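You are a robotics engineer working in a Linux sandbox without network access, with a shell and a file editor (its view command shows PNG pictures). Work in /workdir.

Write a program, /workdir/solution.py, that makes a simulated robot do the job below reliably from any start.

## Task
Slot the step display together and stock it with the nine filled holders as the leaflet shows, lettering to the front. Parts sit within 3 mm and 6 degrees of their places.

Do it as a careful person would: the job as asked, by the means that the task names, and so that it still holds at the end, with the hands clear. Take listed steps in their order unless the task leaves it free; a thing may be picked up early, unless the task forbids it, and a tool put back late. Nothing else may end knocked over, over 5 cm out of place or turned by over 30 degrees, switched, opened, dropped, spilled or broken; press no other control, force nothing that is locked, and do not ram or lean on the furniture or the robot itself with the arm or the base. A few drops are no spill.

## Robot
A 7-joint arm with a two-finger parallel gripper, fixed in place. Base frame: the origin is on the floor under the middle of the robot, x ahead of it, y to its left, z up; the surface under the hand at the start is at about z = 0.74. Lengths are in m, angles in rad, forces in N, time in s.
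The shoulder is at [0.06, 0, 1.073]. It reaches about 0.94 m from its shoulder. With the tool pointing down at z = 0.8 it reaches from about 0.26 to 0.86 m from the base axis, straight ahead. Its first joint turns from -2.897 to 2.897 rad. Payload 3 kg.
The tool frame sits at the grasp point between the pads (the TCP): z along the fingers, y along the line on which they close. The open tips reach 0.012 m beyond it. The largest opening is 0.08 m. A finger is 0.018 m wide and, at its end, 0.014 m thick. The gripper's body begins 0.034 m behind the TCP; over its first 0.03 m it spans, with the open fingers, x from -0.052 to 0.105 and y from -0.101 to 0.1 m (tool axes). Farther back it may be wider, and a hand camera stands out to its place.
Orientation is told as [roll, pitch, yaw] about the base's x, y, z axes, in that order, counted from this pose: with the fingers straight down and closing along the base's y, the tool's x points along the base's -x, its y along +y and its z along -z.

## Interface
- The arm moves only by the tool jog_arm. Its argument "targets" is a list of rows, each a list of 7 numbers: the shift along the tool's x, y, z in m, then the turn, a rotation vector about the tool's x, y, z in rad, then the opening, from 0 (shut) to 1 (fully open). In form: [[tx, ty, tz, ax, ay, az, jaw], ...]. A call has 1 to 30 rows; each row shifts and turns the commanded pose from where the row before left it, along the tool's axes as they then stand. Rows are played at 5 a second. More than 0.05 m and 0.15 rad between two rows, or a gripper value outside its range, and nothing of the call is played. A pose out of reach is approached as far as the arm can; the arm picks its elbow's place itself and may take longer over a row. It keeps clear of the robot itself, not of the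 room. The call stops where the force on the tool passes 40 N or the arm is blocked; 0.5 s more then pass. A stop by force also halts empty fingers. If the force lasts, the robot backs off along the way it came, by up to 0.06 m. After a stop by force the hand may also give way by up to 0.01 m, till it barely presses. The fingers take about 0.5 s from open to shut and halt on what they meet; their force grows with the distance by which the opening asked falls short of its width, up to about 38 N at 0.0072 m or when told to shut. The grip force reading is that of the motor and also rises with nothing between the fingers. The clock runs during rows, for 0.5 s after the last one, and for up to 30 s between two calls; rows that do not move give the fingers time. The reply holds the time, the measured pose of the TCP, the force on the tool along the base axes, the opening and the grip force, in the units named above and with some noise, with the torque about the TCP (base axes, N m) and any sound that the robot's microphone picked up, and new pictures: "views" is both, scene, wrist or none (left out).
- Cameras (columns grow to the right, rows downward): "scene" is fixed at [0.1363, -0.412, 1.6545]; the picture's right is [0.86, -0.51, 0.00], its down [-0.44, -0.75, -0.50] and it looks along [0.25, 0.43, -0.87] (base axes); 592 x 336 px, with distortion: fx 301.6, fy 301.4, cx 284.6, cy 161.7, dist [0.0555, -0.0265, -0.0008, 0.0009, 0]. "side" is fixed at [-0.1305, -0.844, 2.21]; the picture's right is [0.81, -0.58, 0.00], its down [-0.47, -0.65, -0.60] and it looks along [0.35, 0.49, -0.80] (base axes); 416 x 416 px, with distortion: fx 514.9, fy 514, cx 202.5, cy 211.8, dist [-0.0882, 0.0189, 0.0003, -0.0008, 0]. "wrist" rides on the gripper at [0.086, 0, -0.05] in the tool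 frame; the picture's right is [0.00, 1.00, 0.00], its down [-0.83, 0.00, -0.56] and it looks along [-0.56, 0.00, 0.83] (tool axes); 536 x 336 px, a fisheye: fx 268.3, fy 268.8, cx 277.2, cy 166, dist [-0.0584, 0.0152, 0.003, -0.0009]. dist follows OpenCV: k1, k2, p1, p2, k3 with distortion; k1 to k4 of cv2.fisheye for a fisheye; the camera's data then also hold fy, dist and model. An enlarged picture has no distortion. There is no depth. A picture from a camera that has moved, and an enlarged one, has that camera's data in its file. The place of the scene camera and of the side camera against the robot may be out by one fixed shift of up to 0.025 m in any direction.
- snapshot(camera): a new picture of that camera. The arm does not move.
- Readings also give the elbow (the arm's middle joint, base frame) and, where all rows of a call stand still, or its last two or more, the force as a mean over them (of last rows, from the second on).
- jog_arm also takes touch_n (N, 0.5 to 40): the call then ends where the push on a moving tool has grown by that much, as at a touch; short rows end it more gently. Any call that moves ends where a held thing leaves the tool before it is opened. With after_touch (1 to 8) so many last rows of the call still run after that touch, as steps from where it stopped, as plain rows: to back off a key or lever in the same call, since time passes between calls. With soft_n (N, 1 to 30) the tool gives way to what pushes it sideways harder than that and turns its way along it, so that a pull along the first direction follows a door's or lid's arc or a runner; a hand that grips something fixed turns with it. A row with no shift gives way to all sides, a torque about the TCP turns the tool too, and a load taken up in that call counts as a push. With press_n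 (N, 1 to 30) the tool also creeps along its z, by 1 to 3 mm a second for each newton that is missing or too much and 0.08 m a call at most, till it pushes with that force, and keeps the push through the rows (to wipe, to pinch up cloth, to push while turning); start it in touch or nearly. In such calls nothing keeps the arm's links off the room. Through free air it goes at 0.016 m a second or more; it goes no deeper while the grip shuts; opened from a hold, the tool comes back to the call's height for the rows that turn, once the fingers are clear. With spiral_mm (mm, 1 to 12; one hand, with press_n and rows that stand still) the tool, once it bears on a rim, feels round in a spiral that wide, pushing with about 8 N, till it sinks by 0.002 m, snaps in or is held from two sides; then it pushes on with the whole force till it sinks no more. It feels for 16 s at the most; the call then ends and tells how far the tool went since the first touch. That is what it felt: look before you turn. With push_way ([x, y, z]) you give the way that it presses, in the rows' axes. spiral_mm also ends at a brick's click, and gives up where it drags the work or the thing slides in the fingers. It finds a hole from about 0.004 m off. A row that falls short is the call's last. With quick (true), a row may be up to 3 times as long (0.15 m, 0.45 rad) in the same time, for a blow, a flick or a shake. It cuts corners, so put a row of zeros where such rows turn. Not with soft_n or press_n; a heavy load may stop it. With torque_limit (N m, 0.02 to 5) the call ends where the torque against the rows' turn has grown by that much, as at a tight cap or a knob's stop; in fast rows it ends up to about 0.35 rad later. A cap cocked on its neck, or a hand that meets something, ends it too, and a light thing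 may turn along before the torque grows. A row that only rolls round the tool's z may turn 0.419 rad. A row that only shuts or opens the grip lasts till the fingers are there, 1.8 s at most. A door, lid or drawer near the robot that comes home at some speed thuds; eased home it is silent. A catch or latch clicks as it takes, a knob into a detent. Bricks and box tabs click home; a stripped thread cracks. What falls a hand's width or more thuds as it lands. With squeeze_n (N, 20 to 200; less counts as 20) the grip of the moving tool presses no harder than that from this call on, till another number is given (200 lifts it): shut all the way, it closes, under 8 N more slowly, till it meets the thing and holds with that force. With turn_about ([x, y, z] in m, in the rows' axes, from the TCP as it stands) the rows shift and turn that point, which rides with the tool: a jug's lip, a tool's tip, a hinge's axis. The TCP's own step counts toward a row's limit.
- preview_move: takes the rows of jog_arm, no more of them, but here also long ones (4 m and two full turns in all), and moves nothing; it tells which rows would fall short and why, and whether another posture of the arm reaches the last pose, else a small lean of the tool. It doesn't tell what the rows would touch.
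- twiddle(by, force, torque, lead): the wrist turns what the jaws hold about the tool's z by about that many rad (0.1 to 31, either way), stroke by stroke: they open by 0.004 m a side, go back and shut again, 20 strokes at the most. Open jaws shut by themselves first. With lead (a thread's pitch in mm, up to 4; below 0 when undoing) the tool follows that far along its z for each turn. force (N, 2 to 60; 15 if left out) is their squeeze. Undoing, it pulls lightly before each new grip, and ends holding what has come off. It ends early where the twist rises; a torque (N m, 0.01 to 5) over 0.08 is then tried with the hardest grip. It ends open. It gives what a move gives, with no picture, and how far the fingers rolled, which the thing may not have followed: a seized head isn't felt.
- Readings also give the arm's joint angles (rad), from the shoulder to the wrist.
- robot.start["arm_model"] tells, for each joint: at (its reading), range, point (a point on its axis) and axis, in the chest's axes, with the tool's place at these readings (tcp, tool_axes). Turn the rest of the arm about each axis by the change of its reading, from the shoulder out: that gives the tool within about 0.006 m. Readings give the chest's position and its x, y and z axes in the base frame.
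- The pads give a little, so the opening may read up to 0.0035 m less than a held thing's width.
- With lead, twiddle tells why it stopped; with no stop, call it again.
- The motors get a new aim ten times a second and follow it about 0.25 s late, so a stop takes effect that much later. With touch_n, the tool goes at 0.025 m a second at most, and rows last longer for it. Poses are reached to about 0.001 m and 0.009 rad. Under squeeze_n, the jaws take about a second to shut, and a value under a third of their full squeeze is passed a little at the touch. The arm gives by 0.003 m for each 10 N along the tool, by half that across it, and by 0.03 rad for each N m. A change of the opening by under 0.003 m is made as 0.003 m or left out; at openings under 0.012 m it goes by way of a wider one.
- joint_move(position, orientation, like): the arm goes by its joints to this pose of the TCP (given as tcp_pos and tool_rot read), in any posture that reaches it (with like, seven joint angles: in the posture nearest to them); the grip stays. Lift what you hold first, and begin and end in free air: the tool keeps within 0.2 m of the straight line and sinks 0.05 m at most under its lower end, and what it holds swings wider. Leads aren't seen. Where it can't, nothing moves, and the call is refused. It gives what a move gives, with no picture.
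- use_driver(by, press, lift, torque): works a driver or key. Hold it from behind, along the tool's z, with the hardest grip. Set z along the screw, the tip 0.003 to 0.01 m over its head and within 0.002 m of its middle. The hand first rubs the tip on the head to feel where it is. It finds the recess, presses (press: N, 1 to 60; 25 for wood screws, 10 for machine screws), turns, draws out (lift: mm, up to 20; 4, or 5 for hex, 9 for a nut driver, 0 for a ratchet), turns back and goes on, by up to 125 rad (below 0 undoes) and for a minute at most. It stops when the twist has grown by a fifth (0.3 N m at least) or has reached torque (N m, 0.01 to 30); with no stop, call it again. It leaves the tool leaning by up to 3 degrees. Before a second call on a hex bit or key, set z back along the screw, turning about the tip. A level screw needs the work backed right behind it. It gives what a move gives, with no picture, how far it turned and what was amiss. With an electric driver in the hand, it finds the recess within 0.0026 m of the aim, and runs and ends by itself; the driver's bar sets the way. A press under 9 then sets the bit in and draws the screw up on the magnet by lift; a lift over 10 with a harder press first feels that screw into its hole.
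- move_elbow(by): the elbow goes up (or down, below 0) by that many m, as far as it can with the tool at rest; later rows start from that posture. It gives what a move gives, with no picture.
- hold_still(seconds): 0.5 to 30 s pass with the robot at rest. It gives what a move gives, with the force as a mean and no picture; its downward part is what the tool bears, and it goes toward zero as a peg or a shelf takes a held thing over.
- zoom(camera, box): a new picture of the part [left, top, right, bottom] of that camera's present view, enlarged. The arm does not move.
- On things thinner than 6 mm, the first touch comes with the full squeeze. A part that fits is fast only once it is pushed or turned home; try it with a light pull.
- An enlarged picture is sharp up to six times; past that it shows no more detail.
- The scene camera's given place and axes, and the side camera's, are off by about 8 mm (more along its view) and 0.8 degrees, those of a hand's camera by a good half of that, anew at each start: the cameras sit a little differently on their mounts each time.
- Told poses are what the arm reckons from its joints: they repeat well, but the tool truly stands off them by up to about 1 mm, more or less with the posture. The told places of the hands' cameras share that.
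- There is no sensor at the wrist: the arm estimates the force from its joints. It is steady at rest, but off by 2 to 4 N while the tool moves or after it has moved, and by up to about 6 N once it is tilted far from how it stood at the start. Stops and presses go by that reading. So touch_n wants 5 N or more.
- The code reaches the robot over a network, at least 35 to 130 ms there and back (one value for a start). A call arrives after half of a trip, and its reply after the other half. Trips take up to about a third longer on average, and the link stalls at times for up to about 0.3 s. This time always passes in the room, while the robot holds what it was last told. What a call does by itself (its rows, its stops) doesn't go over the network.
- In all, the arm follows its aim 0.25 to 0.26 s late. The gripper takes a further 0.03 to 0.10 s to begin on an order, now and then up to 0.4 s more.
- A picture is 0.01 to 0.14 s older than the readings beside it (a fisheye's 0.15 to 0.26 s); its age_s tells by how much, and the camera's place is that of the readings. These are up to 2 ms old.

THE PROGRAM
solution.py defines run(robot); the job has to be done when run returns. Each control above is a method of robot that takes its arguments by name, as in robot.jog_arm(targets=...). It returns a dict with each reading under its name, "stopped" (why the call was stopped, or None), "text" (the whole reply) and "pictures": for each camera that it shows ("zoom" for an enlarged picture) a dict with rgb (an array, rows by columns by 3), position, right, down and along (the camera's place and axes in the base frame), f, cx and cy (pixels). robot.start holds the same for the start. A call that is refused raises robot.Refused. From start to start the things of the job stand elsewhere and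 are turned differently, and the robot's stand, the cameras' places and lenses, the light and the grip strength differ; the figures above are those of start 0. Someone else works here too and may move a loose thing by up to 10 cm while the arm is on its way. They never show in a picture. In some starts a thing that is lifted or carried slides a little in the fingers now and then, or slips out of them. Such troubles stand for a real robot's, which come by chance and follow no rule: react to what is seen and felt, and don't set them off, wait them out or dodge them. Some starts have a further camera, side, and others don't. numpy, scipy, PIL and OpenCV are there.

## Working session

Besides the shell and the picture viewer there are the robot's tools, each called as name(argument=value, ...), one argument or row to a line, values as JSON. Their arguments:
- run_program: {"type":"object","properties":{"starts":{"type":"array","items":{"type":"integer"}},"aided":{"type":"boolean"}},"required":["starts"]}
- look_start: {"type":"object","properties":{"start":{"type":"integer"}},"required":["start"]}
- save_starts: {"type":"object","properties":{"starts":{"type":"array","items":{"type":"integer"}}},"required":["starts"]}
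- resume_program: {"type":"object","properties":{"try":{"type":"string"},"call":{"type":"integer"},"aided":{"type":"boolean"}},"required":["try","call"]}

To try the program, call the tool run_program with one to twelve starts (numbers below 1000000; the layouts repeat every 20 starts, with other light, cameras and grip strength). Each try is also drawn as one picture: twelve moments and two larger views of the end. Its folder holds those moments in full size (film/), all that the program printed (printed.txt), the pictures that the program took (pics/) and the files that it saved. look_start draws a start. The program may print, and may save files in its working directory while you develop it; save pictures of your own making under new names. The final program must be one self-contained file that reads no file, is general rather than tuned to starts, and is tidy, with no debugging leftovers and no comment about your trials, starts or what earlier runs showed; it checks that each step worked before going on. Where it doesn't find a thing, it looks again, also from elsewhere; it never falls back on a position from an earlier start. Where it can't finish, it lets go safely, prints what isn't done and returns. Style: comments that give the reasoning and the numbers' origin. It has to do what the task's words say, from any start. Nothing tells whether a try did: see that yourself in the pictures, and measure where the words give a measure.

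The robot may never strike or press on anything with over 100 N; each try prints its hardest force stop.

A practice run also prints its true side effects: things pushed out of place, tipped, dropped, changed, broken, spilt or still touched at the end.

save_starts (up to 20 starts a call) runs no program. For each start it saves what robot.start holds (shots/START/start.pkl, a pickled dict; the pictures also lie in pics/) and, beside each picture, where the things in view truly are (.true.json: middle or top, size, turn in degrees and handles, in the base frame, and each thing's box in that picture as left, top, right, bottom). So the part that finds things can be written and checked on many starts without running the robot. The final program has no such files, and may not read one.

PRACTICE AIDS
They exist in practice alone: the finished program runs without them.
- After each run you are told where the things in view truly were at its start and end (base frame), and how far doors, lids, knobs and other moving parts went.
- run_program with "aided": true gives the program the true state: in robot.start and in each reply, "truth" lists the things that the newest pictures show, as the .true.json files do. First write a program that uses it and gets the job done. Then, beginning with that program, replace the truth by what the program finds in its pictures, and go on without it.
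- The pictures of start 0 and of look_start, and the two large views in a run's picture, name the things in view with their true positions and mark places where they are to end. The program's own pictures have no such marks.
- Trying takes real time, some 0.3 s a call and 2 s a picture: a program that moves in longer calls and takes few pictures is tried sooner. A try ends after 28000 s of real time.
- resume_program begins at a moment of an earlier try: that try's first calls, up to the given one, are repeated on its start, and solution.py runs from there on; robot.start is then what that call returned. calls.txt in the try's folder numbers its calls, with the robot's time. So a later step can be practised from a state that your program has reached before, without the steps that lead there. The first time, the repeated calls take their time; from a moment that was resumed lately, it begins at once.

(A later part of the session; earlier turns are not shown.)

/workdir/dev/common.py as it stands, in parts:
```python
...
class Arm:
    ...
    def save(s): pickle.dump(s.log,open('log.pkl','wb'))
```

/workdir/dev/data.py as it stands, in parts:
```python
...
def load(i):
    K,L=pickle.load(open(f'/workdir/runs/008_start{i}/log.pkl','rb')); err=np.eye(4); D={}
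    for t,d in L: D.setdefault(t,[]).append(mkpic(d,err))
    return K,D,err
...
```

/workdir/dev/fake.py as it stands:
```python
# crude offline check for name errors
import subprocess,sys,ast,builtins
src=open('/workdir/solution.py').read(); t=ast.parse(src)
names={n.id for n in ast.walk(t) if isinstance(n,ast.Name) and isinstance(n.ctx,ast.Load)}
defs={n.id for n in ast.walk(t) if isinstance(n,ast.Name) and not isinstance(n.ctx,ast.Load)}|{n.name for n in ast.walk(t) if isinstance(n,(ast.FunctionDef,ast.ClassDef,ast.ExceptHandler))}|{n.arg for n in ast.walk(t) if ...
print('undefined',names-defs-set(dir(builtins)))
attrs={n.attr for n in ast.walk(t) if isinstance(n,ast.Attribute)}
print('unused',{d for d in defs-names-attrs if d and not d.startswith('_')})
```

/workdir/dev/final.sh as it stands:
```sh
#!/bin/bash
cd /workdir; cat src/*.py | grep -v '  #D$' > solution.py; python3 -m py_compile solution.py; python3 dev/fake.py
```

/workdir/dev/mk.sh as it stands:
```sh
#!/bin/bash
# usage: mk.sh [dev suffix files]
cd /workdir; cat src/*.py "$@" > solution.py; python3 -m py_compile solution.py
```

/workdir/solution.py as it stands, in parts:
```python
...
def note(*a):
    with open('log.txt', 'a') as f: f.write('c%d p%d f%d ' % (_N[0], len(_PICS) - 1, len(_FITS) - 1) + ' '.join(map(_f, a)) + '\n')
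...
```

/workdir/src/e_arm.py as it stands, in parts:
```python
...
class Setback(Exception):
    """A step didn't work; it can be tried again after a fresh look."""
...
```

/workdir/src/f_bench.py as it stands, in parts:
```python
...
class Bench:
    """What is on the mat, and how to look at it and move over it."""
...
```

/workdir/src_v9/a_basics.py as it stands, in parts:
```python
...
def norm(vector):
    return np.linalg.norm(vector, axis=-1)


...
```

```bash
cd /workdir && cat runs/039_start61616/pics/000_wrist.json; python3 - <<'E'
import json
p=json.load(open('runs/039_start61616/pics/000_wrist.json'))['position']
open('dev/exp_back.py','w').write('''
_carry = Bench.carry; _CNT = {}
def _c(self, goal):
    import sys
    _carry(self, goal)
    if norm(np.array(self.robot.start['pictures']['wrist']['position']) - %r) < 0.002: return
    kind = self.held.shape.name
    if kind in ('rail', 'shelf', 'holder'):
        _CNT[kind] = _CNT.get(kind, 0) + 1
        if _CNT[kind] <= 3: raise Setback('forced ' + kind + ' in ' + sys._getframe(1).f_code.co_name)
Bench.carry = _c
''' % p)
E
dev/mk.sh dev/log.py dev/exp_back.py
```

```text
{"position": [0.2754, 0.3675, 1.062], "right": [-0.0011, 1.0, 0.0002], "down": [0.8265, 0.0008, 0.563], "along": [0.563, 0.0007, -0.8265], "f": 268.3, "cx": 277.2, "cy": 166.0, "fy": 268.8, "dist": [-0.0584, 0.0152, 0.003, -0.0009], "model": "fisheye", "age_s": 0.23}
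```

run_program(
  starts=[61616,142],
  aided=true,
)

```text
start 61616: the program ran to its end; ended at 1070 s after 608 calls; force stops 0; side effects: none; picture: runs/043_start61616/film.png
truly, at the start (base frame, m): stepped side panel middle [0.677, 0.396, 0.797], turned -180.0 degrees; stepped side panel middle [0.722, 0.396, 0.797], turned -180.0 degrees; name board middle [0.442, 0.134, 0.759], turned -90.0 degrees; pocket shelf middle [0.45, 0.402, 0.758], turned -90.0 degrees; filled gift holder middle [0.577, -0.128, 0.804], turned -92.0 degrees; filled gift holder middle [0.48, -0.028, 0.804], turned 38.0 degrees; filled gift holder middle [0.677, -0.21, 0.804], turned -78.0 degrees; notched rail middle [0.478, 0.134, 0.759], turned -90.0 degrees; pocket shelf middle [0.53, 0.402, 0.758], turned -90.0 degrees; filled gift holder middle [0.494, -0.201, 0.804], turned -176.0 degrees; filled gift holder middle [0.677, -0.046, 0.804], turned -89.0 degrees; filled gift holder middle [0.477, -0.128, 0.804], turned -82.0 degrees; notched rail middle [0.514, 0.134, 0.759], turned -90.0 degrees; pocket shelf middle [0.61, 0.402, 0.758], turned -90.0 degrees; filled gift holder middle [0.577, -0.21, 0.804], turned -100.0 degrees; filled gift holder middle [0.677, -0.128, 0.804], turned -93.0 degrees
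truly, at the end (base frame, m): stepped side panel middle [0.644, 0.228, 0.801], turned -90.0 degrees; stepped side panel middle [0.644, 0.042, 0.801], turned -90.0 degrees; name board middle [0.569, 0.134, 0.775], turned -90.0 degrees; pocket shelf middle [0.7, 0.135, 0.848], turned -90.0 degrees; filled gift holder middle [0.588, 0.193, 0.85], turned -90.0 degrees; filled gift holder middle [0.588, 0.076, 0.85], turned -90.0 degrees; filled gift holder middle [0.588, 0.135, 0.85], turned -90.0 degrees; notched rail middle [0.681, 0.135, 0.831], turned -90.0 degrees; pocket shelf middle [0.645, 0.135, 0.82], turned -90.0 degrees; filled gift holder middle [0.645, 0.077, 0.878], turned -90.0 degrees; filled gift holder middle [0.644, 0.193, 0.878], turned -90.0 degrees; filled gift holder middle [0.644, 0.135, 0.878], turned -90.0 degrees; notched rail middle [0.626, 0.134, 0.803], turned -90.0 degrees; pocket shelf middle [0.588, 0.135, 0.792], turned -90.0 degrees; filled gift holder middle [0.701, 0.077, 0.906], turned -90.0 degrees; filled gift holder middle [0.701, 0.136, 0.906], turned -90.0 degrees
Setback: the pink holder (front centre) doesn't seem to sit in its place
Done.

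start 142: the program ran to its end; ended at 1824 s after 975 calls; force stops 0; side effects: none; picture: runs/043_start142/film.png
truly, at the start (base frame, m): stepped side panel middle [0.234, 0.653, 0.797], turned -135.0 degrees; stepped side panel middle [0.266, 0.684, 0.797], turned -135.0 degrees; name board middle [0.253, 0.301, 0.759], turned -45.0 degrees; pocket shelf middle [0.069, 0.496, 0.758], turned -45.0 degrees; filled gift holder middle [0.534, 0.212, 0.804], turned -47.0 degrees; filled gift holder middle [0.405, 0.199, 0.804], turned -40.0 degrees; filled gift holder middle [0.663, 0.224, 0.804], turned -33.0 degrees; notched rail middle [0.279, 0.327, 0.759], turned -45.0 degrees; pocket shelf middle [0.126, 0.553, 0.758], turned -45.0 degrees; filled gift holder middle [0.521, 0.083, 0.804], turned -51.0 degrees; filled gift holder middle [0.547, 0.34, 0.804], turned -44.0 degrees; filled gift holder middle [0.463, 0.141, 0.804], turned -37.0 degrees; notched rail middle [0.304, 0.352, 0.759], turned -45.0 degrees; pocket shelf middle [0.182, 0.61, 0.758], turned -45.0 degrees; filled gift holder middle [0.582, 0.156, 0.804], turned -112.0 degrees; filled gift holder middle [0.605, 0.307, 0.804], turned 135.0 degrees
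truly, at the end (base frame, m): stepped side panel middle [0.33, 0.51, 0.801], turned -45.0 degrees; stepped side panel middle [0.461, 0.378, 0.801], turned -45.0 degrees; name board middle [0.343, 0.391, 0.775], turned -45.0 degrees; pocket shelf middle [0.435, 0.484, 0.848], turned -45.0 degrees; filled gift holder middle [0.356, 0.405, 0.85], turned -45.0 degrees; filled gift holder middle [0.315, 0.446, 0.85], turned -45.0 degrees; filled gift holder middle [0.397, 0.364, 0.85], turned -45.0 degrees; notched rail middle [0.422, 0.47, 0.831], turned -45.0 degrees; pocket shelf middle [0.396, 0.444, 0.82], turned -45.0 degrees; filled gift holder middle [0.437, 0.403, 0.878], turned -45.0 degrees; filled gift holder middle [0.354, 0.485, 0.878], turned -45.0 degrees; filled gift holder middle [0.396, 0.443, 0.878], turned -45.0 degrees; notched rail middle [0.382, 0.431, 0.803], turned -45.0 degrees; pocket shelf middle [0.356, 0.405, 0.792], turned -45.0 degrees; filled gift holder middle [0.476, 0.443, 0.906], turned -45.0 degrees; filled gift holder middle [0.435, 0.484, 0.906], turned -45.0 degrees
Setback: forced rail in insert
Setback: forced rail in put_down
Setback: forced rail in put_down
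Setback: stopped in row 5: the held thing left the tool
Setback: stopped in row 2: the held thing left the tool
Setback: forced shelf in insert
Setback: forced shelf in put_down
Setback: forced shelf in put_down
Setback: forced holder in insert
Setback: forced holder in put_down
Setback: forced holder in put_down
Done.
```

```bash
cd /workdir; grep -B6 -A14 "SETBACK" runs/043_start61616/log.txt | grep -v align | cut -c1-170; grep "== pink\|placed holder" runs/043_start61616/log.txt | head -14 | cut -c1-150; grep "set down\|real time" runs/043_start142/log.txt | cut -c1-220; cp -r src src_v10; dev/final.sh; awk 'length>120' solution.py | wc -l; grep -c "note(\|#D\|open(\|truth\|pickle" solution.py; cp solution.py dev/solution_v10.py; diff solution.py dev/solution_v9.py | wc -l
```

```text
c542 p115 f501  sink [0 0] [0.09 0.01 0.08 2.65 0.07 0.68] [-0.40 -1.30 4.00]
c544 p116 f503   grip 0.85 [0.01 0.02 -0.16 -0.90 -0.15 -0.01] 0.80 
c544 p116 f503   proud 0.28 0.49
c549 p117 f505  placed holder 0.61 0.77 [-0.59 -0.45 0.60 -1.29 7.33 28.20] 7.65
c549 p117 f505 !! SETBACK the pink holder (front centre) doesn't seem to sit in its place
c572 p123 f506   display 8 0.61 [0.30 0.48 -0.02 -0.19 0.52 -0.18]
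c584 p127 f518   fallen [0.16 0.15 0.15 0.15 0.15 0.14 0.14 0.14 0.14 0.14] [0.69 0.69 0.22 -0.59 -0.71 -0.38 0.33 -0.28 0.35 0.35 0.34 -0.29]
c584 p127 f533  SEARCH holder pink 0.73 [-56.45 0.48 91.98] [-0.01 -0.00 1.00] [588.00 134.45 848.37]
c596 p131 f541   fallen [0.25 0.24 0.24 0.23 0.23 0.22] [0.75 0.75 0.70 0.39 0.46 0.57 0.73 0.18]
c596 p131 f556  SEARCH holder pink 0.80 [-56.57 0.83 92.57] [-0.00 0.00 1.00] [587.88 134.80 848.95]
c602 p133 f557   display 8 0.66 [-0.08 0.50 0.27 0.41 3.91 0.23]
c602 p133 f559  placed holder 0.68 0.70 [0.86 0.58 -0.38 0.56 -6.01 6.37] 0.68
c602 p133 f561  placed holder 0.51 0.56 [-0.07 0.21 -0.08 -0.01 1.26 -14.66] 10.42
c602 p133 f563  placed holder 0.68 0.70 [-0.09 0.41 -0.41 -1.20 4.67 -0.10] 0.33
c602 p133 f565  placed holder 0.70 0.70 [0.16 0.19 -0.33 0.74 2.03 -0.83] 0.28
c602 p133 f567  placed holder 0.64 0.65 [0.17 0.63 -0.23 0.80 4.49 -4.62] 1.26
c602 p133 f569  placed holder 0.70 0.71 [0.59 0.30 -0.34 -0.04 -1.26 -5.15] 0.93
c602 p133 f571  placed holder 0.70 0.70 [0.89 1.46 -0.46 0.64 -0.10 3.82] 0.12
c602 p133 f573  placed holder 0.74 0.74 [0.60 0.30 -0.43 -0.42 0.56 -2.27] 0.17
c322 p69 f281  placed holder 0.92 0.90 [-0.14 -0.39 0.28 1.73 -1.11 -0.96] 0.32
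c350 p75 f318  placed holder 0.90 0.84 [0.47 0.87 0.15 2.44 -0.74 4.30] 0.49
c380 p81 f347  placed holder 0.91 0.91 [0.23 -0.25 0.15 1.96 -1.30 -0.86] 0.21
c409 p87 f360  placed holder 0.89 0.88 [-0.18 0.17 0.18 2.09 -0.33 6.07] 0.18
c436 p93 f389  placed holder 0.63 0.73 [-0.65 -0.24 0.63 0.39 4.50 13.99] 2.92
c464 p99 f418  placed holder 0.88 0.90 [-0.10 0.09 0.23 1.70 -0.91 -2.81] 0.36
c464 p99 f418 == pink holder (front right) 773.40
c491 p105 f447  placed holder 0.85 0.85 [-0.29 -0.22 0.32 1.40 0.07 -5.13] 0.21
c491 p105 f447 == pink holder (front left) 820.60
c520 p111 f484  placed holder 0.61 0.73 [-0.81 -0.11 0.82 0.14 4.42 16.21] 3.08
c520 p111 f484 == pink holder (front centre) 874.20
c549 p117 f505  placed holder 0.61 0.77 [-0.59 -0.45 0.60 -1.29 7.33 28.20] 7.65
c602 p133 f559  placed holder 0.68 0.70 [0.86 0.58 -0.38 0.56 -6.01 6.37] 0.68
c602 p133 f561  placed holder 0.51 0.56 [-0.07 0.21 -0.08 -0.01 1.26 -14.66] 10.42
c134 p31 f140  set down True None [-1.50 0.00 -0.10]
c455 p110 f404  set down True None [-0.70 -0.30 3.40]
c645 p151 f561  set down True None [0.10 -0.20 1.30]
c975 p225 f889 real time 2237.34 {'hold_still': 228.17870020866394, 'snapshot': 3.4079997539520264, 'jog_arm': 1216.8419406414032, 'zoom': 247.02704691886902, 'preview_move': 26.9501314163208, 'joint_move': 3.98199915885
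undefined set()
unused {'run'}
0
0
54
```

run_program(
  starts=[71016,71107,71208,71309,71404,71500,71611,71718,71803,71906],
)

```text
start 71016: the program ran to its end; ended at 933 s after 557 calls; force stops 0; side effects: none; picture: runs/044_start71016/film.png
truly, at the start (base frame, m): stepped side panel middle [0.677, 0.396, 0.797], turned 180.0 degrees; stepped side panel middle [0.722, 0.396, 0.797], turned 180.0 degrees; name board middle [0.442, 0.134, 0.759], turned -90.0 degrees; pocket shelf middle [0.45, 0.402, 0.758], turned -90.0 degrees; filled gift holder middle [0.577, -0.128, 0.804], turned -92.0 degrees; filled gift holder middle [0.48, -0.028, 0.804], turned 38.0 degrees; filled gift holder middle [0.677, -0.21, 0.804], turned -78.0 degrees; notched rail middle [0.478, 0.134, 0.759], turned -90.0 degrees; pocket shelf middle [0.53, 0.402, 0.758], turned -90.0 degrees; filled gift holder middle [0.494, -0.201, 0.804], turned -176.0 degrees; filled gift holder middle [0.677, -0.046, 0.804], turned -89.0 degrees; filled gift holder middle [0.477, -0.128, 0.804], turned -82.0 degrees; notched rail middle [0.514, 0.134, 0.759], turned -90.0 degrees; pocket shelf middle [0.61, 0.402, 0.758], turned -90.0 degrees; filled gift holder middle [0.577, -0.21, 0.804], turned -100.0 degrees; filled gift holder middle [0.677, -0.128, 0.804], turned -93.0 degrees
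truly, at the end (base frame, m): stepped side panel middle [0.644, 0.227, 0.801], turned -90.0 degrees; stepped side panel middle [0.645, 0.041, 0.801], turned -90.0 degrees; name board middle [0.569, 0.135, 0.775], turned -90.0 degrees; pocket shelf middle [0.7, 0.134, 0.848], turned -90.0 degrees; filled gift holder middle [0.588, 0.193, 0.85], turned -89.0 degrees; filled gift holder middle [0.588, 0.076, 0.85], turned -90.0 degrees; filled gift holder middle [0.588, 0.135, 0.85], turned -90.0 degrees; notched rail middle [0.681, 0.135, 0.831], turned -90.0 degrees; pocket shelf middle [0.644, 0.134, 0.82], turned -90.0 degrees; filled gift holder middle [0.644, 0.077, 0.878], turned -90.0 degrees; filled gift holder middle [0.644, 0.192, 0.878], turned -89.0 degrees; filled gift holder middle [0.644, 0.135, 0.878], turned -90.0 degrees; notched rail middle [0.626, 0.134, 0.803], turned -90.0 degrees; pocket shelf middle [0.588, 0.134, 0.792], turned -90.0 degrees; filled gift holder middle [0.7, 0.077, 0.906], turned -90.0 degrees; filled gift holder middle [0.7, 0.134, 0.906], turned -90.0 degrees
Done.

start 71107: the program ran to its end; ended at 916 s after 545 calls; force stops 0; side effects: none; picture: runs/044_start71107/film.png
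truly, at the start (base frame, m): stepped side panel middle [0.163, 0.723, 0.797], turned -135.0 degrees; stepped side panel middle [0.195, 0.755, 0.797], turned -135.0 degrees; name board middle [0.182, 0.372, 0.759], turned -45.0 degrees; pocket shelf middle [-0.001, 0.567, 0.758], turned -45.0 degrees; filled gift holder middle [0.477, 0.295, 0.804], turned 38.0 degrees; filled gift holder middle [0.335, 0.27, 0.804], turned -40.0 degrees; filled gift holder middle [0.609, 0.295, 0.804], turned -77.0 degrees; notched rail middle [0.208, 0.397, 0.759], turned -45.0 degrees; pocket shelf middle [0.055, 0.624, 0.758], turned -45.0 degrees; filled gift holder middle [0.435, 0.143, 0.804], turned 157.0 degrees; filled gift holder middle [0.476, 0.411, 0.804], turned -44.0 degrees; filled gift holder middle [0.393, 0.212, 0.804], turned -37.0 degrees; notched rail middle [0.233, 0.423, 0.759], turned -45.0 degrees; pocket shelf middle [0.112, 0.68, 0.758], turned -45.0 degrees; filled gift holder middle [0.521, 0.224, 0.804], turned -55.0 degrees; filled gift holder middle [0.534, 0.353, 0.804], turned -48.0 degrees
truly, at the end (base frame, m): stepped side panel middle [0.259, 0.581, 0.801], turned -45.0 degrees; stepped side panel middle [0.391, 0.45, 0.801], turned -45.0 degrees; name board middle [0.272, 0.462, 0.775], turned -45.0 degrees; pocket shelf middle [0.365, 0.555, 0.848], turned -45.0 degrees; filled gift holder middle [0.285, 0.477, 0.85], turned -45.0 degrees; filled gift holder middle [0.244, 0.517, 0.85], turned -45.0 degrees; filled gift holder middle [0.326, 0.435, 0.85], turned -45.0 degrees; notched rail middle [0.351, 0.542, 0.831], turned -45.0 degrees; pocket shelf middle [0.325, 0.515, 0.82], turned -45.0 degrees; filled gift holder middle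 [0.366, 0.475, 0.878], turned -45.0 degrees; filled gift holder middle [0.283, 0.556, 0.878], turned -45.0 degrees; filled gift holder middle [0.324, 0.515, 0.878], turned -45.0 degrees; notched rail middle [0.312, 0.502, 0.803], turned -45.0 degrees; pocket shelf middle [0.285, 0.476, 0.792], turned -45.0 degrees; filled gift holder middle [0.406, 0.514, 0.906], turned -45.0 degrees; filled gift holder middle [0.364, 0.555, 0.906], turned -45.0 degrees
Done.

start 71208: the program ran to its end; ended at 948 s after 549 calls; force stops 0; side effects: none; picture: runs/044_start71208/film.png
truly, at the start (base frame, m): stepped side panel middle [0.269, 0.688, 0.797], turned -135.0 degrees; stepped side panel middle [0.301, 0.72, 0.797], turned -135.0 degrees; name board middle [0.289, 0.337, 0.759], turned -45.0 degrees; pocket shelf middle [0.105, 0.532, 0.758], turned -45.0 degrees; filled gift holder middle [0.569, 0.247, 0.804], turned -47.0 degrees; filled gift holder middle [0.455, 0.245, 0.804], turned 24.0 degrees; filled gift holder middle [0.698, 0.26, 0.804], turned -33.0 degrees; notched rail middle [0.314, 0.362, 0.759], turned -45.0 degrees; pocket shelf middle [0.161, 0.588, 0.758], turned -45.0 degrees; filled gift holder middle [0.557, 0.118, 0.804], turned -51.0 degrees; filled gift holder middle [0.582, 0.376, 0.804], turned -44.0 degrees; filled gift holder middle [0.499, 0.176, 0.804], turned -37.0 degrees; notched rail middle [0.339, 0.387, 0.759], turned -45.0 degrees; pocket shelf middle [0.218, 0.645, 0.758], turned -45.0 degrees; filled gift holder middle [0.638, 0.205, 0.804], turned -140.0 degrees; filled gift holder middle [0.64, 0.318, 0.804], turned -48.0 degrees
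truly, at the end (base frame, m): stepped side panel middle [0.366, 0.546, 0.801], turned -45.0 degrees; stepped side panel middle [0.497, 0.414, 0.801], turned -45.0 degrees; name board middle [0.379, 0.427, 0.775], turned -45.0 degrees; pocket shelf middle [0.471, 0.52, 0.848], turned -45.0 degrees; filled gift holder middle [0.393, 0.441, 0.85], turned -45.0 degrees; filled gift holder middle [0.352, 0.482, 0.85], turned -45.0 degrees; filled gift holder middle [0.433, 0.4, 0.85], turned -45.0 degrees; notched rail middle [0.458, 0.506, 0.831], turned -45.0 degrees; pocket shelf middle [0.432, 0.48, 0.82], turned -45.0 degrees; filled gift holder middle [0.472, 0.439, 0.878], turned -45.0 degrees; filled gift holder middle [0.39, 0.521, 0.878], turned -45.0 degrees; filled gift holder middle [0.432, 0.48, 0.878], turned -45.0 degrees; notched rail middle [0.418, 0.467, 0.803], turned -45.0 degrees; pocket shelf middle [0.392, 0.441, 0.792], turned -45.0 degrees; filled gift holder middle [0.512, 0.479, 0.906], turned -45.0 degrees; filled gift holder middle [0.472, 0.52, 0.906], turned -45.0 degrees
Done.

start 71309: the program ran to its end; ended at 1191 s after 673 calls; force stops 0; side effects: none; picture: runs/044_start71309/film.png
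truly, at the start (base frame, m): stepped side panel middle [0.234, 0.794, 0.797], turned -135.0 degrees; stepped side panel middle [0.266, 0.826, 0.797], turned -135.0 degrees; name board middle [0.253, 0.443, 0.759], turned -45.0 degrees; pocket shelf middle [0.069, 0.638, 0.758], turned -45.0 degrees; filled gift holder middle [0.534, 0.353, 0.804], turned -47.0 degrees; filled gift holder middle [0.42, 0.351, 0.804], turned -88.0 degrees; filled gift holder middle [0.661, 0.352, 0.804], turned -66.0 degrees; notched rail middle [0.279, 0.468, 0.759], turned -45.0 degrees; pocket shelf middle [0.126, 0.694, 0.758], turned -45.0 degrees; filled gift holder middle [0.521, 0.224, 0.804], turned -51.0 degrees; filled gift holder middle [0.536, 0.492, 0.804], turned -138.0 degrees; filled gift holder middle [0.463, 0.282, 0.804], turned -37.0 degrees; notched rail middle [0.304, 0.494, 0.759], turned -45.0 degrees; pocket shelf middle [0.182, 0.751, 0.758], turned -45.0 degrees; filled gift holder middle [0.592, 0.295, 0.804], turned -55.0 degrees; filled gift holder middle [0.605, 0.424, 0.804], turned -48.0 degrees
truly, at the end (base frame, m): stepped side panel middle [0.33, 0.652, 0.801], turned -45.0 degrees; stepped side panel middle [0.462, 0.52, 0.801], turned -45.0 degrees; name board middle [0.343, 0.533, 0.775], turned -45.0 degrees; pocket shelf middle [0.435, 0.626, 0.848], turned -45.0 degrees; filled gift holder middle [0.356, 0.547, 0.85], turned -45.0 degrees; filled gift holder middle [0.314, 0.588, 0.85], turned -45.0 degrees; filled gift holder middle [0.396, 0.506, 0.85], turned -45.0 degrees; notched rail middle [0.422, 0.612, 0.831], turned -45.0 degrees; pocket shelf middle [0.396, 0.586, 0.82], turned -45.0 degrees; filled gift holder middle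 [0.437, 0.545, 0.878], turned -45.0 degrees; filled gift holder middle [0.354, 0.628, 0.878], turned -45.0 degrees; filled gift holder middle [0.396, 0.587, 0.878], turned -45.0 degrees; notched rail middle [0.382, 0.573, 0.803], turned -45.0 degrees; pocket shelf middle [0.356, 0.547, 0.792], turned -45.0 degrees; filled gift holder middle [0.476, 0.586, 0.906], turned -45.0 degrees; filled gift holder middle [0.435, 0.626, 0.906], turned -45.0 degrees
Setback: the side panel isn't held as it should be
Done.

start 71404: the program ran to its end; ended at 940 s after 560 calls; force stops 0; side effects: none; picture: runs/044_start71404/film.png
truly, at the start (base frame, m): stepped side panel middle [0.269, 0.759, 0.797], turned -135.0 degrees; stepped side panel middle [0.301, 0.791, 0.797], turned -135.0 degrees; name board middle [0.288, 0.407, 0.759], turned -45.0 degrees; pocket shelf middle [0.105, 0.602, 0.758], turned -45.0 degrees; filled gift holder middle [0.569, 0.318, 0.804], turned -47.0 degrees; filled gift holder middle [0.441, 0.305, 0.804], turned -40.0 degrees; filled gift holder middle [0.698, 0.33, 0.804], turned -33.0 degrees; notched rail middle [0.314, 0.433, 0.759], turned -45.0 degrees; pocket shelf middle [0.161, 0.659, 0.758], turned -45.0 degrees; filled gift holder middle [0.561, 0.207, 0.804], turned 34.0 degrees; filled gift holder middle [0.582, 0.446, 0.804], turned -44.0 degrees; filled gift holder middle [0.499, 0.247, 0.804], turned -37.0 degrees; notched rail middle [0.339, 0.458, 0.759], turned -45.0 degrees; pocket shelf middle [0.218, 0.716, 0.758], turned -45.0 degrees; filled gift holder middle [0.627, 0.26, 0.804], turned -55.0 degrees; filled gift holder middle [0.64, 0.388, 0.804], turned -48.0 degrees
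truly, at the end (base frame, m): stepped side panel middle [0.365, 0.616, 0.801], turned -45.0 degrees; stepped side panel middle [0.496, 0.485, 0.801], turned -45.0 degrees; name board middle [0.378, 0.497, 0.775], turned -45.0 degrees; pocket shelf middle [0.47, 0.59, 0.848], turned -45.0 degrees; filled gift holder middle [0.391, 0.511, 0.85], turned -45.0 degrees; filled gift holder middle [0.35, 0.552, 0.85], turned -45.0 degrees; filled gift holder middle [0.432, 0.47, 0.85], turned -45.0 degrees; notched rail middle [0.457, 0.577, 0.831], turned -45.0 degrees; pocket shelf middle [0.43, 0.55, 0.82], turned -45.0 degrees; filled gift holder middle [0.472, 0.51, 0.878], turned -45.0 degrees; filled gift holder middle [0.389, 0.591, 0.878], turned -45.0 degrees; filled gift holder middle [0.43, 0.55, 0.878], turned -45.0 degrees; notched rail middle [0.417, 0.537, 0.803], turned -45.0 degrees; pocket shelf middle [0.391, 0.511, 0.792], turned -45.0 degrees; filled gift holder middle [0.511, 0.549, 0.906], turned -45.0 degrees; filled gift holder middle [0.471, 0.59, 0.906], turned -45.0 degrees
Done.

start 71500: the program ran to its end; ended at 1336 s after 732 calls; force stops 0; side effects: none; picture: runs/044_start71500/film.png
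truly, at the start (base frame, m): stepped side panel middle [0.577, 0.296, 0.797], turned 180.0 degrees; stepped side panel middle [0.622, 0.296, 0.797], turned -180.0 degrees; name board middle [0.342, 0.034, 0.759], turned -90.0 degrees; pocket shelf middle [0.35, 0.302, 0.758], turned -90.0 degrees; filled gift holder middle [0.477, -0.228, 0.804], turned -92.0 degrees; filled gift holder middle [0.377, -0.146, 0.804], turned -85.0 degrees; filled gift holder middle [0.577, -0.31, 0.804], turned -78.0 degrees; notched rail middle [0.378, 0.034, 0.759], turned -90.0 degrees; pocket shelf middle [0.43, 0.302, 0.758], turned -90.0 degrees; filled gift holder middle [0.377, -0.31, 0.804], turned -96.0 degrees; filled gift holder middle [0.574, -0.163, 0.804], turned 3.0 degrees; filled gift holder middle [0.37, -0.235, 0.804], turned 178.0 degrees; notched rail middle [0.414, 0.034, 0.759], turned -90.0 degrees; pocket shelf middle [0.51, 0.302, 0.758], turned -90.0 degrees; filled gift holder middle [0.477, -0.31, 0.804], turned -100.0 degrees; filled gift holder middle [0.577, -0.228, 0.804], turned -93.0 degrees
truly, at the end (base frame, m): stepped side panel middle [0.544, 0.127, 0.801], turned -90.0 degrees; stepped side panel middle [0.544, -0.059, 0.801], turned -90.0 degrees; name board middle [0.469, 0.034, 0.775], turned -90.0 degrees; pocket shelf middle [0.6, 0.035, 0.848], turned -90.0 degrees; filled gift holder middle [0.488, 0.035, 0.85], turned -90.0 degrees; filled gift holder middle [0.488, 0.093, 0.85], turned -90.0 degrees; filled gift holder middle [0.487, -0.024, 0.85], turned -90.0 degrees; notched rail middle [0.581, 0.034, 0.831], turned -90.0 degrees; pocket shelf middle [0.544, 0.035, 0.82], turned -90.0 degrees; filled gift holder middle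 [0.545, -0.023, 0.878], turned -90.0 degrees; filled gift holder middle [0.544, 0.092, 0.878], turned -90.0 degrees; filled gift holder middle [0.544, 0.035, 0.878], turned -90.0 degrees; notched rail middle [0.525, 0.034, 0.803], turned -90.0 degrees; pocket shelf middle [0.488, 0.035, 0.792], turned -90.0 degrees; filled gift holder middle [0.6, -0.023, 0.906], turned -90.0 degrees; filled gift holder middle [0.601, 0.035, 0.906], turned -90.0 degrees
Setback: the front rail only goes in half way
Setback: stopped in row 2: the held thing left the tool
Done.

start 71611: the program ran to its end; ended at 1114 s after 635 calls; force stops 0; side effects: none; picture: runs/044_start71611/film.png
truly, at the start (base frame, m): stepped side panel middle [0.34, 0.688, 0.797], turned -135.0 degrees; stepped side panel middle [0.372, 0.72, 0.797], turned -135.0 degrees; name board middle [0.359, 0.337, 0.759], turned -45.0 degrees; pocket shelf middle [0.175, 0.532, 0.758], turned -45.0 degrees; filled gift holder middle [0.64, 0.247, 0.804], turned -47.0 degrees; filled gift holder middle [0.511, 0.234, 0.804], turned -40.0 degrees; filled gift holder middle [0.769, 0.26, 0.804], turned -33.0 degrees; notched rail middle [0.385, 0.362, 0.759], turned -45.0 degrees; pocket shelf middle [0.232, 0.588, 0.758], turned -45.0 degrees; filled gift holder middle [0.627, 0.118, 0.804], turned -51.0 degrees; filled gift holder middle [0.653, 0.376, 0.804], turned -44.0 degrees; filled gift holder middle [0.576, 0.182, 0.804], turned 17.0 degrees; notched rail middle [0.41, 0.387, 0.759], turned -45.0 degrees; pocket shelf middle [0.289, 0.645, 0.758], turned -45.0 degrees; filled gift holder middle [0.698, 0.189, 0.804], turned -55.0 degrees; filled gift holder middle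 [0.718, 0.328, 0.804], turned -27.0 degrees
truly, at the end (base frame, m): stepped side panel middle [0.436, 0.545, 0.801], turned -45.0 degrees; stepped side panel middle [0.568, 0.414, 0.801], turned -45.0 degrees; name board middle [0.449, 0.426, 0.775], turned -45.0 degrees; pocket shelf middle [0.541, 0.52, 0.848], turned -45.0 degrees; filled gift holder middle [0.461, 0.44, 0.85], turned -45.0 degrees; filled gift holder middle [0.421, 0.481, 0.85], turned -45.0 degrees; filled gift holder middle [0.503, 0.399, 0.85], turned -45.0 degrees; notched rail middle [0.528, 0.506, 0.831], turned -45.0 degrees; pocket shelf middle [0.502, 0.48, 0.82], turned -45.0 degrees; filled gift holder middle [0.543, 0.439, 0.878], turned -45.0 degrees; filled gift holder middle [0.461, 0.52, 0.878], turned -45.0 degrees; filled gift holder middle [0.502, 0.48, 0.878], turned -45.0 degrees; notched rail middle [0.489, 0.466, 0.803], turned -45.0 degrees; pocket shelf middle [0.462, 0.44, 0.792], turned -45.0 degrees; filled gift holder middle [0.542, 0.52, 0.906], turned -45.0 degrees; filled gift holder middle [0.499, 0.561, 0.906], turned -45.0 degrees
Setback: stopped in row 4: the held thing left the tool
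Done.

start 71718: the program ran to its end; ended at 1011 s after 573 calls; force stops 0; side effects: none; picture: runs/044_start71718/film.png
truly, at the start (base frame, m): stepped side panel middle [0.269, 0.688, 0.797], turned -135.0 degrees; stepped side panel middle [0.301, 0.72, 0.797], turned -135.0 degrees; name board middle [0.288, 0.337, 0.759], turned -45.0 degrees; pocket shelf middle [0.105, 0.532, 0.758], turned -45.0 degrees; filled gift holder middle [0.571, 0.23, 0.804], turned 149.0 degrees; filled gift holder middle [0.441, 0.234, 0.804], turned -40.0 degrees; filled gift holder middle [0.698, 0.26, 0.804], turned -33.0 degrees; notched rail middle [0.314, 0.362, 0.759], turned -45.0 degrees; pocket shelf middle [0.161, 0.588, 0.758], turned -45.0 degrees; filled gift holder middle [0.557, 0.118, 0.804], turned -51.0 degrees; filled gift holder middle [0.582, 0.376, 0.804], turned -44.0 degrees; filled gift holder middle [0.499, 0.176, 0.804], turned -37.0 degrees; notched rail middle [0.339, 0.387, 0.759], turned -45.0 degrees; pocket shelf middle [0.218, 0.645, 0.758], turned -45.0 degrees; filled gift holder middle [0.627, 0.189, 0.804], turned -55.0 degrees; filled gift holder middle [0.64, 0.318, 0.804], turned -48.0 degrees
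truly, at the end (base frame, m): stepped side panel middle [0.365, 0.546, 0.801], turned -45.0 degrees; stepped side panel middle [0.497, 0.414, 0.801], turned -45.0 degrees; name board middle [0.378, 0.427, 0.775], turned -45.0 degrees; pocket shelf middle [0.471, 0.52, 0.848], turned -45.0 degrees; filled gift holder middle [0.392, 0.441, 0.85], turned -45.0 degrees; filled gift holder middle [0.351, 0.482, 0.85], turned -45.0 degrees; filled gift holder middle [0.433, 0.4, 0.85], turned -45.0 degrees; notched rail middle [0.457, 0.506, 0.831], turned -45.0 degrees; pocket shelf middle [0.431, 0.48, 0.82], turned -45.0 degrees; filled gift holder middle [0.473, 0.439, 0.878], turned -45.0 degrees; filled gift holder middle [0.39, 0.521, 0.878], turned -45.0 degrees; filled gift holder middle [0.431, 0.479, 0.878], turned -45.0 degrees; notched rail middle [0.418, 0.467, 0.803], turned -45.0 degrees; pocket shelf middle [0.392, 0.44, 0.792], turned -45.0 degrees; filled gift holder middle [0.471, 0.52, 0.906], turned -45.0 degrees; filled gift holder middle [0.429, 0.561, 0.906], turned -45.0 degrees
Done.

start 71803: the program ran to its end; ended at 943 s after 565 calls; force stops 0; side effects: none; picture: runs/044_start71803/film.png
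truly, at the start (base frame, m): stepped side panel middle [0.627, 0.296, 0.797], turned 180.0 degrees; stepped side panel middle [0.672, 0.296, 0.797], turned 180.0 degrees; name board middle [0.392, 0.034, 0.759], turned -90.0 degrees; pocket shelf middle [0.4, 0.302, 0.758], turned -90.0 degrees; filled gift holder middle [0.527, -0.228, 0.804], turned -92.0 degrees; filled gift holder middle [0.427, -0.146, 0.804], turned -85.0 degrees; filled gift holder middle [0.627, -0.31, 0.804], turned -78.0 degrees; notched rail middle [0.428, 0.034, 0.759], turned -90.0 degrees; pocket shelf middle [0.48, 0.302, 0.758], turned -90.0 degrees; filled gift holder middle [0.444, -0.311, 0.804], turned 140.0 degrees; filled gift holder middle [0.62, -0.14, 0.804], turned 78.0 degrees; filled gift holder middle [0.442, -0.211, 0.804], turned -91.0 degrees; notched rail middle [0.464, 0.034, 0.759], turned -90.0 degrees; pocket shelf middle [0.56, 0.302, 0.758], turned -90.0 degrees; filled gift holder middle [0.527, -0.31, 0.804], turned -100.0 degrees; filled gift holder middle [0.627, -0.228, 0.804], turned -93.0 degrees
truly, at the end (base frame, m): stepped side panel middle [0.594, 0.127, 0.801], turned -90.0 degrees; stepped side panel middle [0.594, -0.059, 0.801], turned -90.0 degrees; name board middle [0.519, 0.034, 0.775], turned -90.0 degrees; pocket shelf middle [0.65, 0.034, 0.848], turned -90.0 degrees; filled gift holder middle [0.538, 0.034, 0.85], turned -89.0 degrees; filled gift holder middle [0.538, 0.092, 0.85], turned -90.0 degrees; filled gift holder middle [0.538, -0.023, 0.85], turned -90.0 degrees; notched rail middle [0.631, 0.035, 0.831], turned -90.0 degrees; pocket shelf middle [0.594, 0.034, 0.82], turned -90.0 degrees; filled gift holder middle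 [0.594, 0.035, 0.878], turned -90.0 degrees; filled gift holder middle [0.594, -0.024, 0.878], turned -90.0 degrees; filled gift holder middle [0.593, 0.092, 0.878], turned -90.0 degrees; notched rail middle [0.575, 0.035, 0.803], turned -90.0 degrees; pocket shelf middle [0.538, 0.034, 0.792], turned -90.0 degrees; filled gift holder middle [0.65, -0.023, 0.906], turned -90.0 degrees; filled gift holder middle [0.65, 0.035, 0.906], turned -89.0 degrees
Done.

start 71906: the program ran to its end; ended at 996 s after 561 calls; force stops 0; side effects: none; picture: runs/044_start71906/film.png
truly, at the start (base frame, m): stepped side panel middle [0.163, 0.653, 0.797], turned -135.0 degrees; stepped side panel middle [0.195, 0.684, 0.797], turned -135.0 degrees; name board middle [0.182, 0.301, 0.759], turned -45.0 degrees; pocket shelf middle [-0.001, 0.496, 0.758], turned -45.0 degrees; filled gift holder middle [0.463, 0.212, 0.804], turned -47.0 degrees; filled gift holder middle [0.315, 0.198, 0.804], turned 137.0 degrees; filled gift holder middle [0.592, 0.224, 0.804], turned -33.0 degrees; notched rail middle [0.208, 0.327, 0.759], turned -45.0 degrees; pocket shelf middle [0.055, 0.553, 0.758], turned -45.0 degrees; filled gift holder middle [0.433, 0.093, 0.804], turned -134.0 degrees; filled gift holder middle [0.476, 0.34, 0.804], turned -44.0 degrees; filled gift holder middle [0.378, 0.126, 0.804], turned -173.0 degrees; notched rail middle [0.233, 0.352, 0.759], turned -45.0 degrees; pocket shelf middle [0.112, 0.61, 0.758], turned -45.0 degrees; filled gift holder middle [0.521, 0.154, 0.804], turned -55.0 degrees; filled gift holder middle [0.534, 0.282, 0.804], turned -48.0 degrees
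truly, at the end (base frame, m): stepped side panel middle [0.259, 0.51, 0.801], turned -45.0 degrees; stepped side panel middle [0.391, 0.378, 0.801], turned -45.0 degrees; name board middle [0.272, 0.391, 0.775], turned -45.0 degrees; pocket shelf middle [0.364, 0.483, 0.848], turned -45.0 degrees; filled gift holder middle [0.284, 0.406, 0.85], turned -45.0 degrees; filled gift holder middle [0.244, 0.446, 0.85], turned -45.0 degrees; filled gift holder middle [0.326, 0.364, 0.85], turned -45.0 degrees; notched rail middle [0.351, 0.47, 0.831], turned -45.0 degrees; pocket shelf middle [0.325, 0.444, 0.82], turned -45.0 degrees; filled gift holder middle [0.366, 0.403, 0.878], turned -45.0 degrees; filled gift holder middle [0.285, 0.485, 0.878], turned -45.0 degrees; filled gift holder middle [0.325, 0.444, 0.878], turned -45.0 degrees; notched rail middle [0.312, 0.431, 0.803], turned -45.0 degrees; pocket shelf middle [0.285, 0.405, 0.792], turned -45.0 degrees; filled gift holder middle [0.405, 0.442, 0.906], turned -45.0 degrees; filled gift holder middle [0.365, 0.483, 0.906], turned -45.0 degrees
Done.
```

```bash
cd /workdir; cmp solution.py runs/044_start71016/solution.py && echo same; python3 - <<'E'
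import glob
from PIL import Image, ImageDraw
dirs=sorted(glob.glob('runs/044_start*'))+sorted(glob.glob('runs/039_start*'))
W=340
im=Image.new('RGB',(W*5,W*4))
for i,d in enumerate(dirs):
    ps=sorted(glob.glob(d+'/pics/*.png'),key=lambda p:int(p.split('/')[-1].split('_')[0]))
    a=Image.open(ps[-1]).convert('RGB'); a.thumbnail((W,W)); ImageDraw.Draw(a).text((4,4),d.split('start')[1],fill=(255,255,0))
    im.paste(a,(W*(i%5),W*(i//5)))
im.save('/tmp/ends.png')
E
grep -niE "\b(trial|earlier run|start [0-9]|debug|TODO)" solution.py; grep -n "print(" solution.py
```

```text
same
2058:                print("Setback:", reason)
2066:    print("Not done: " + ", ".join(undone) if undone else "Done.")
```

View /tmp/ends.png

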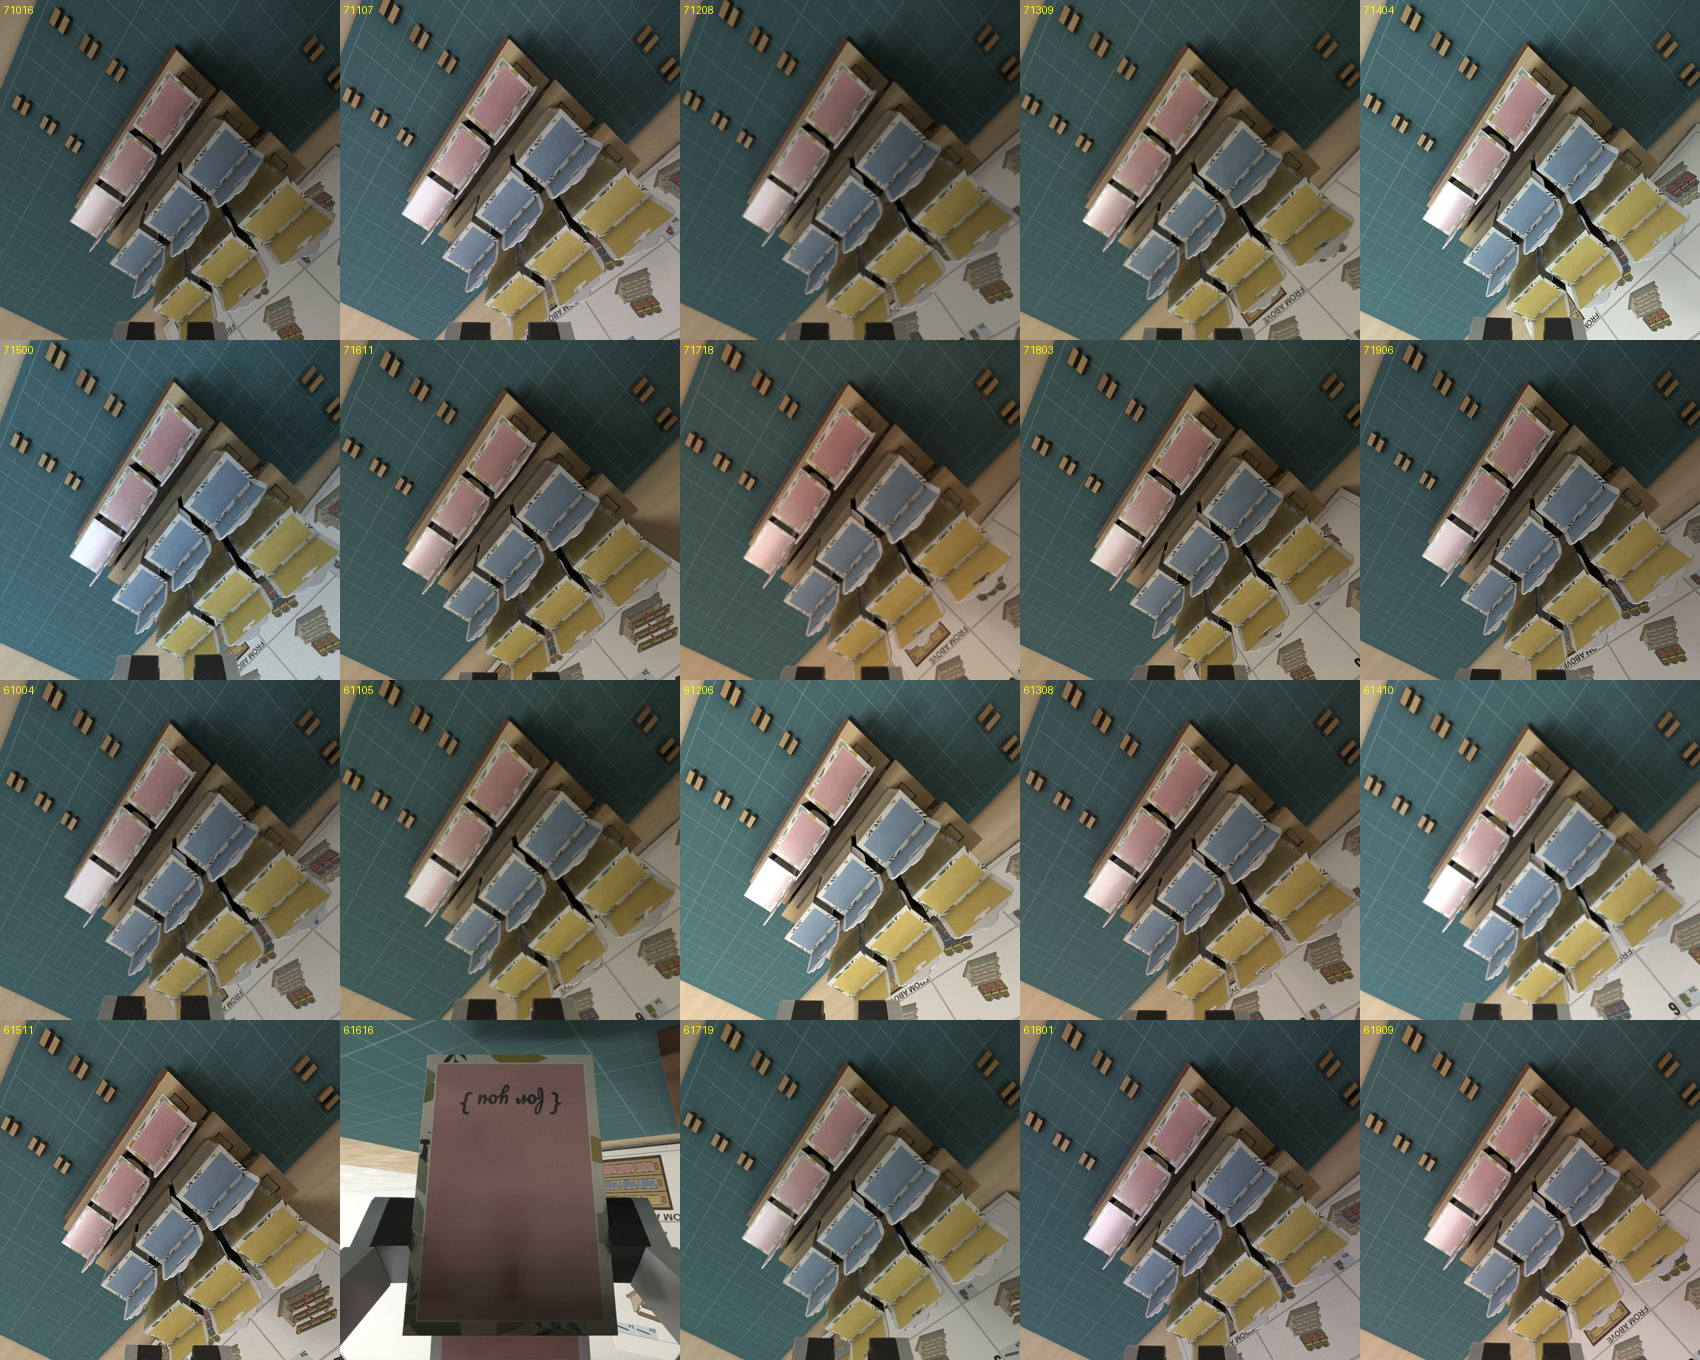

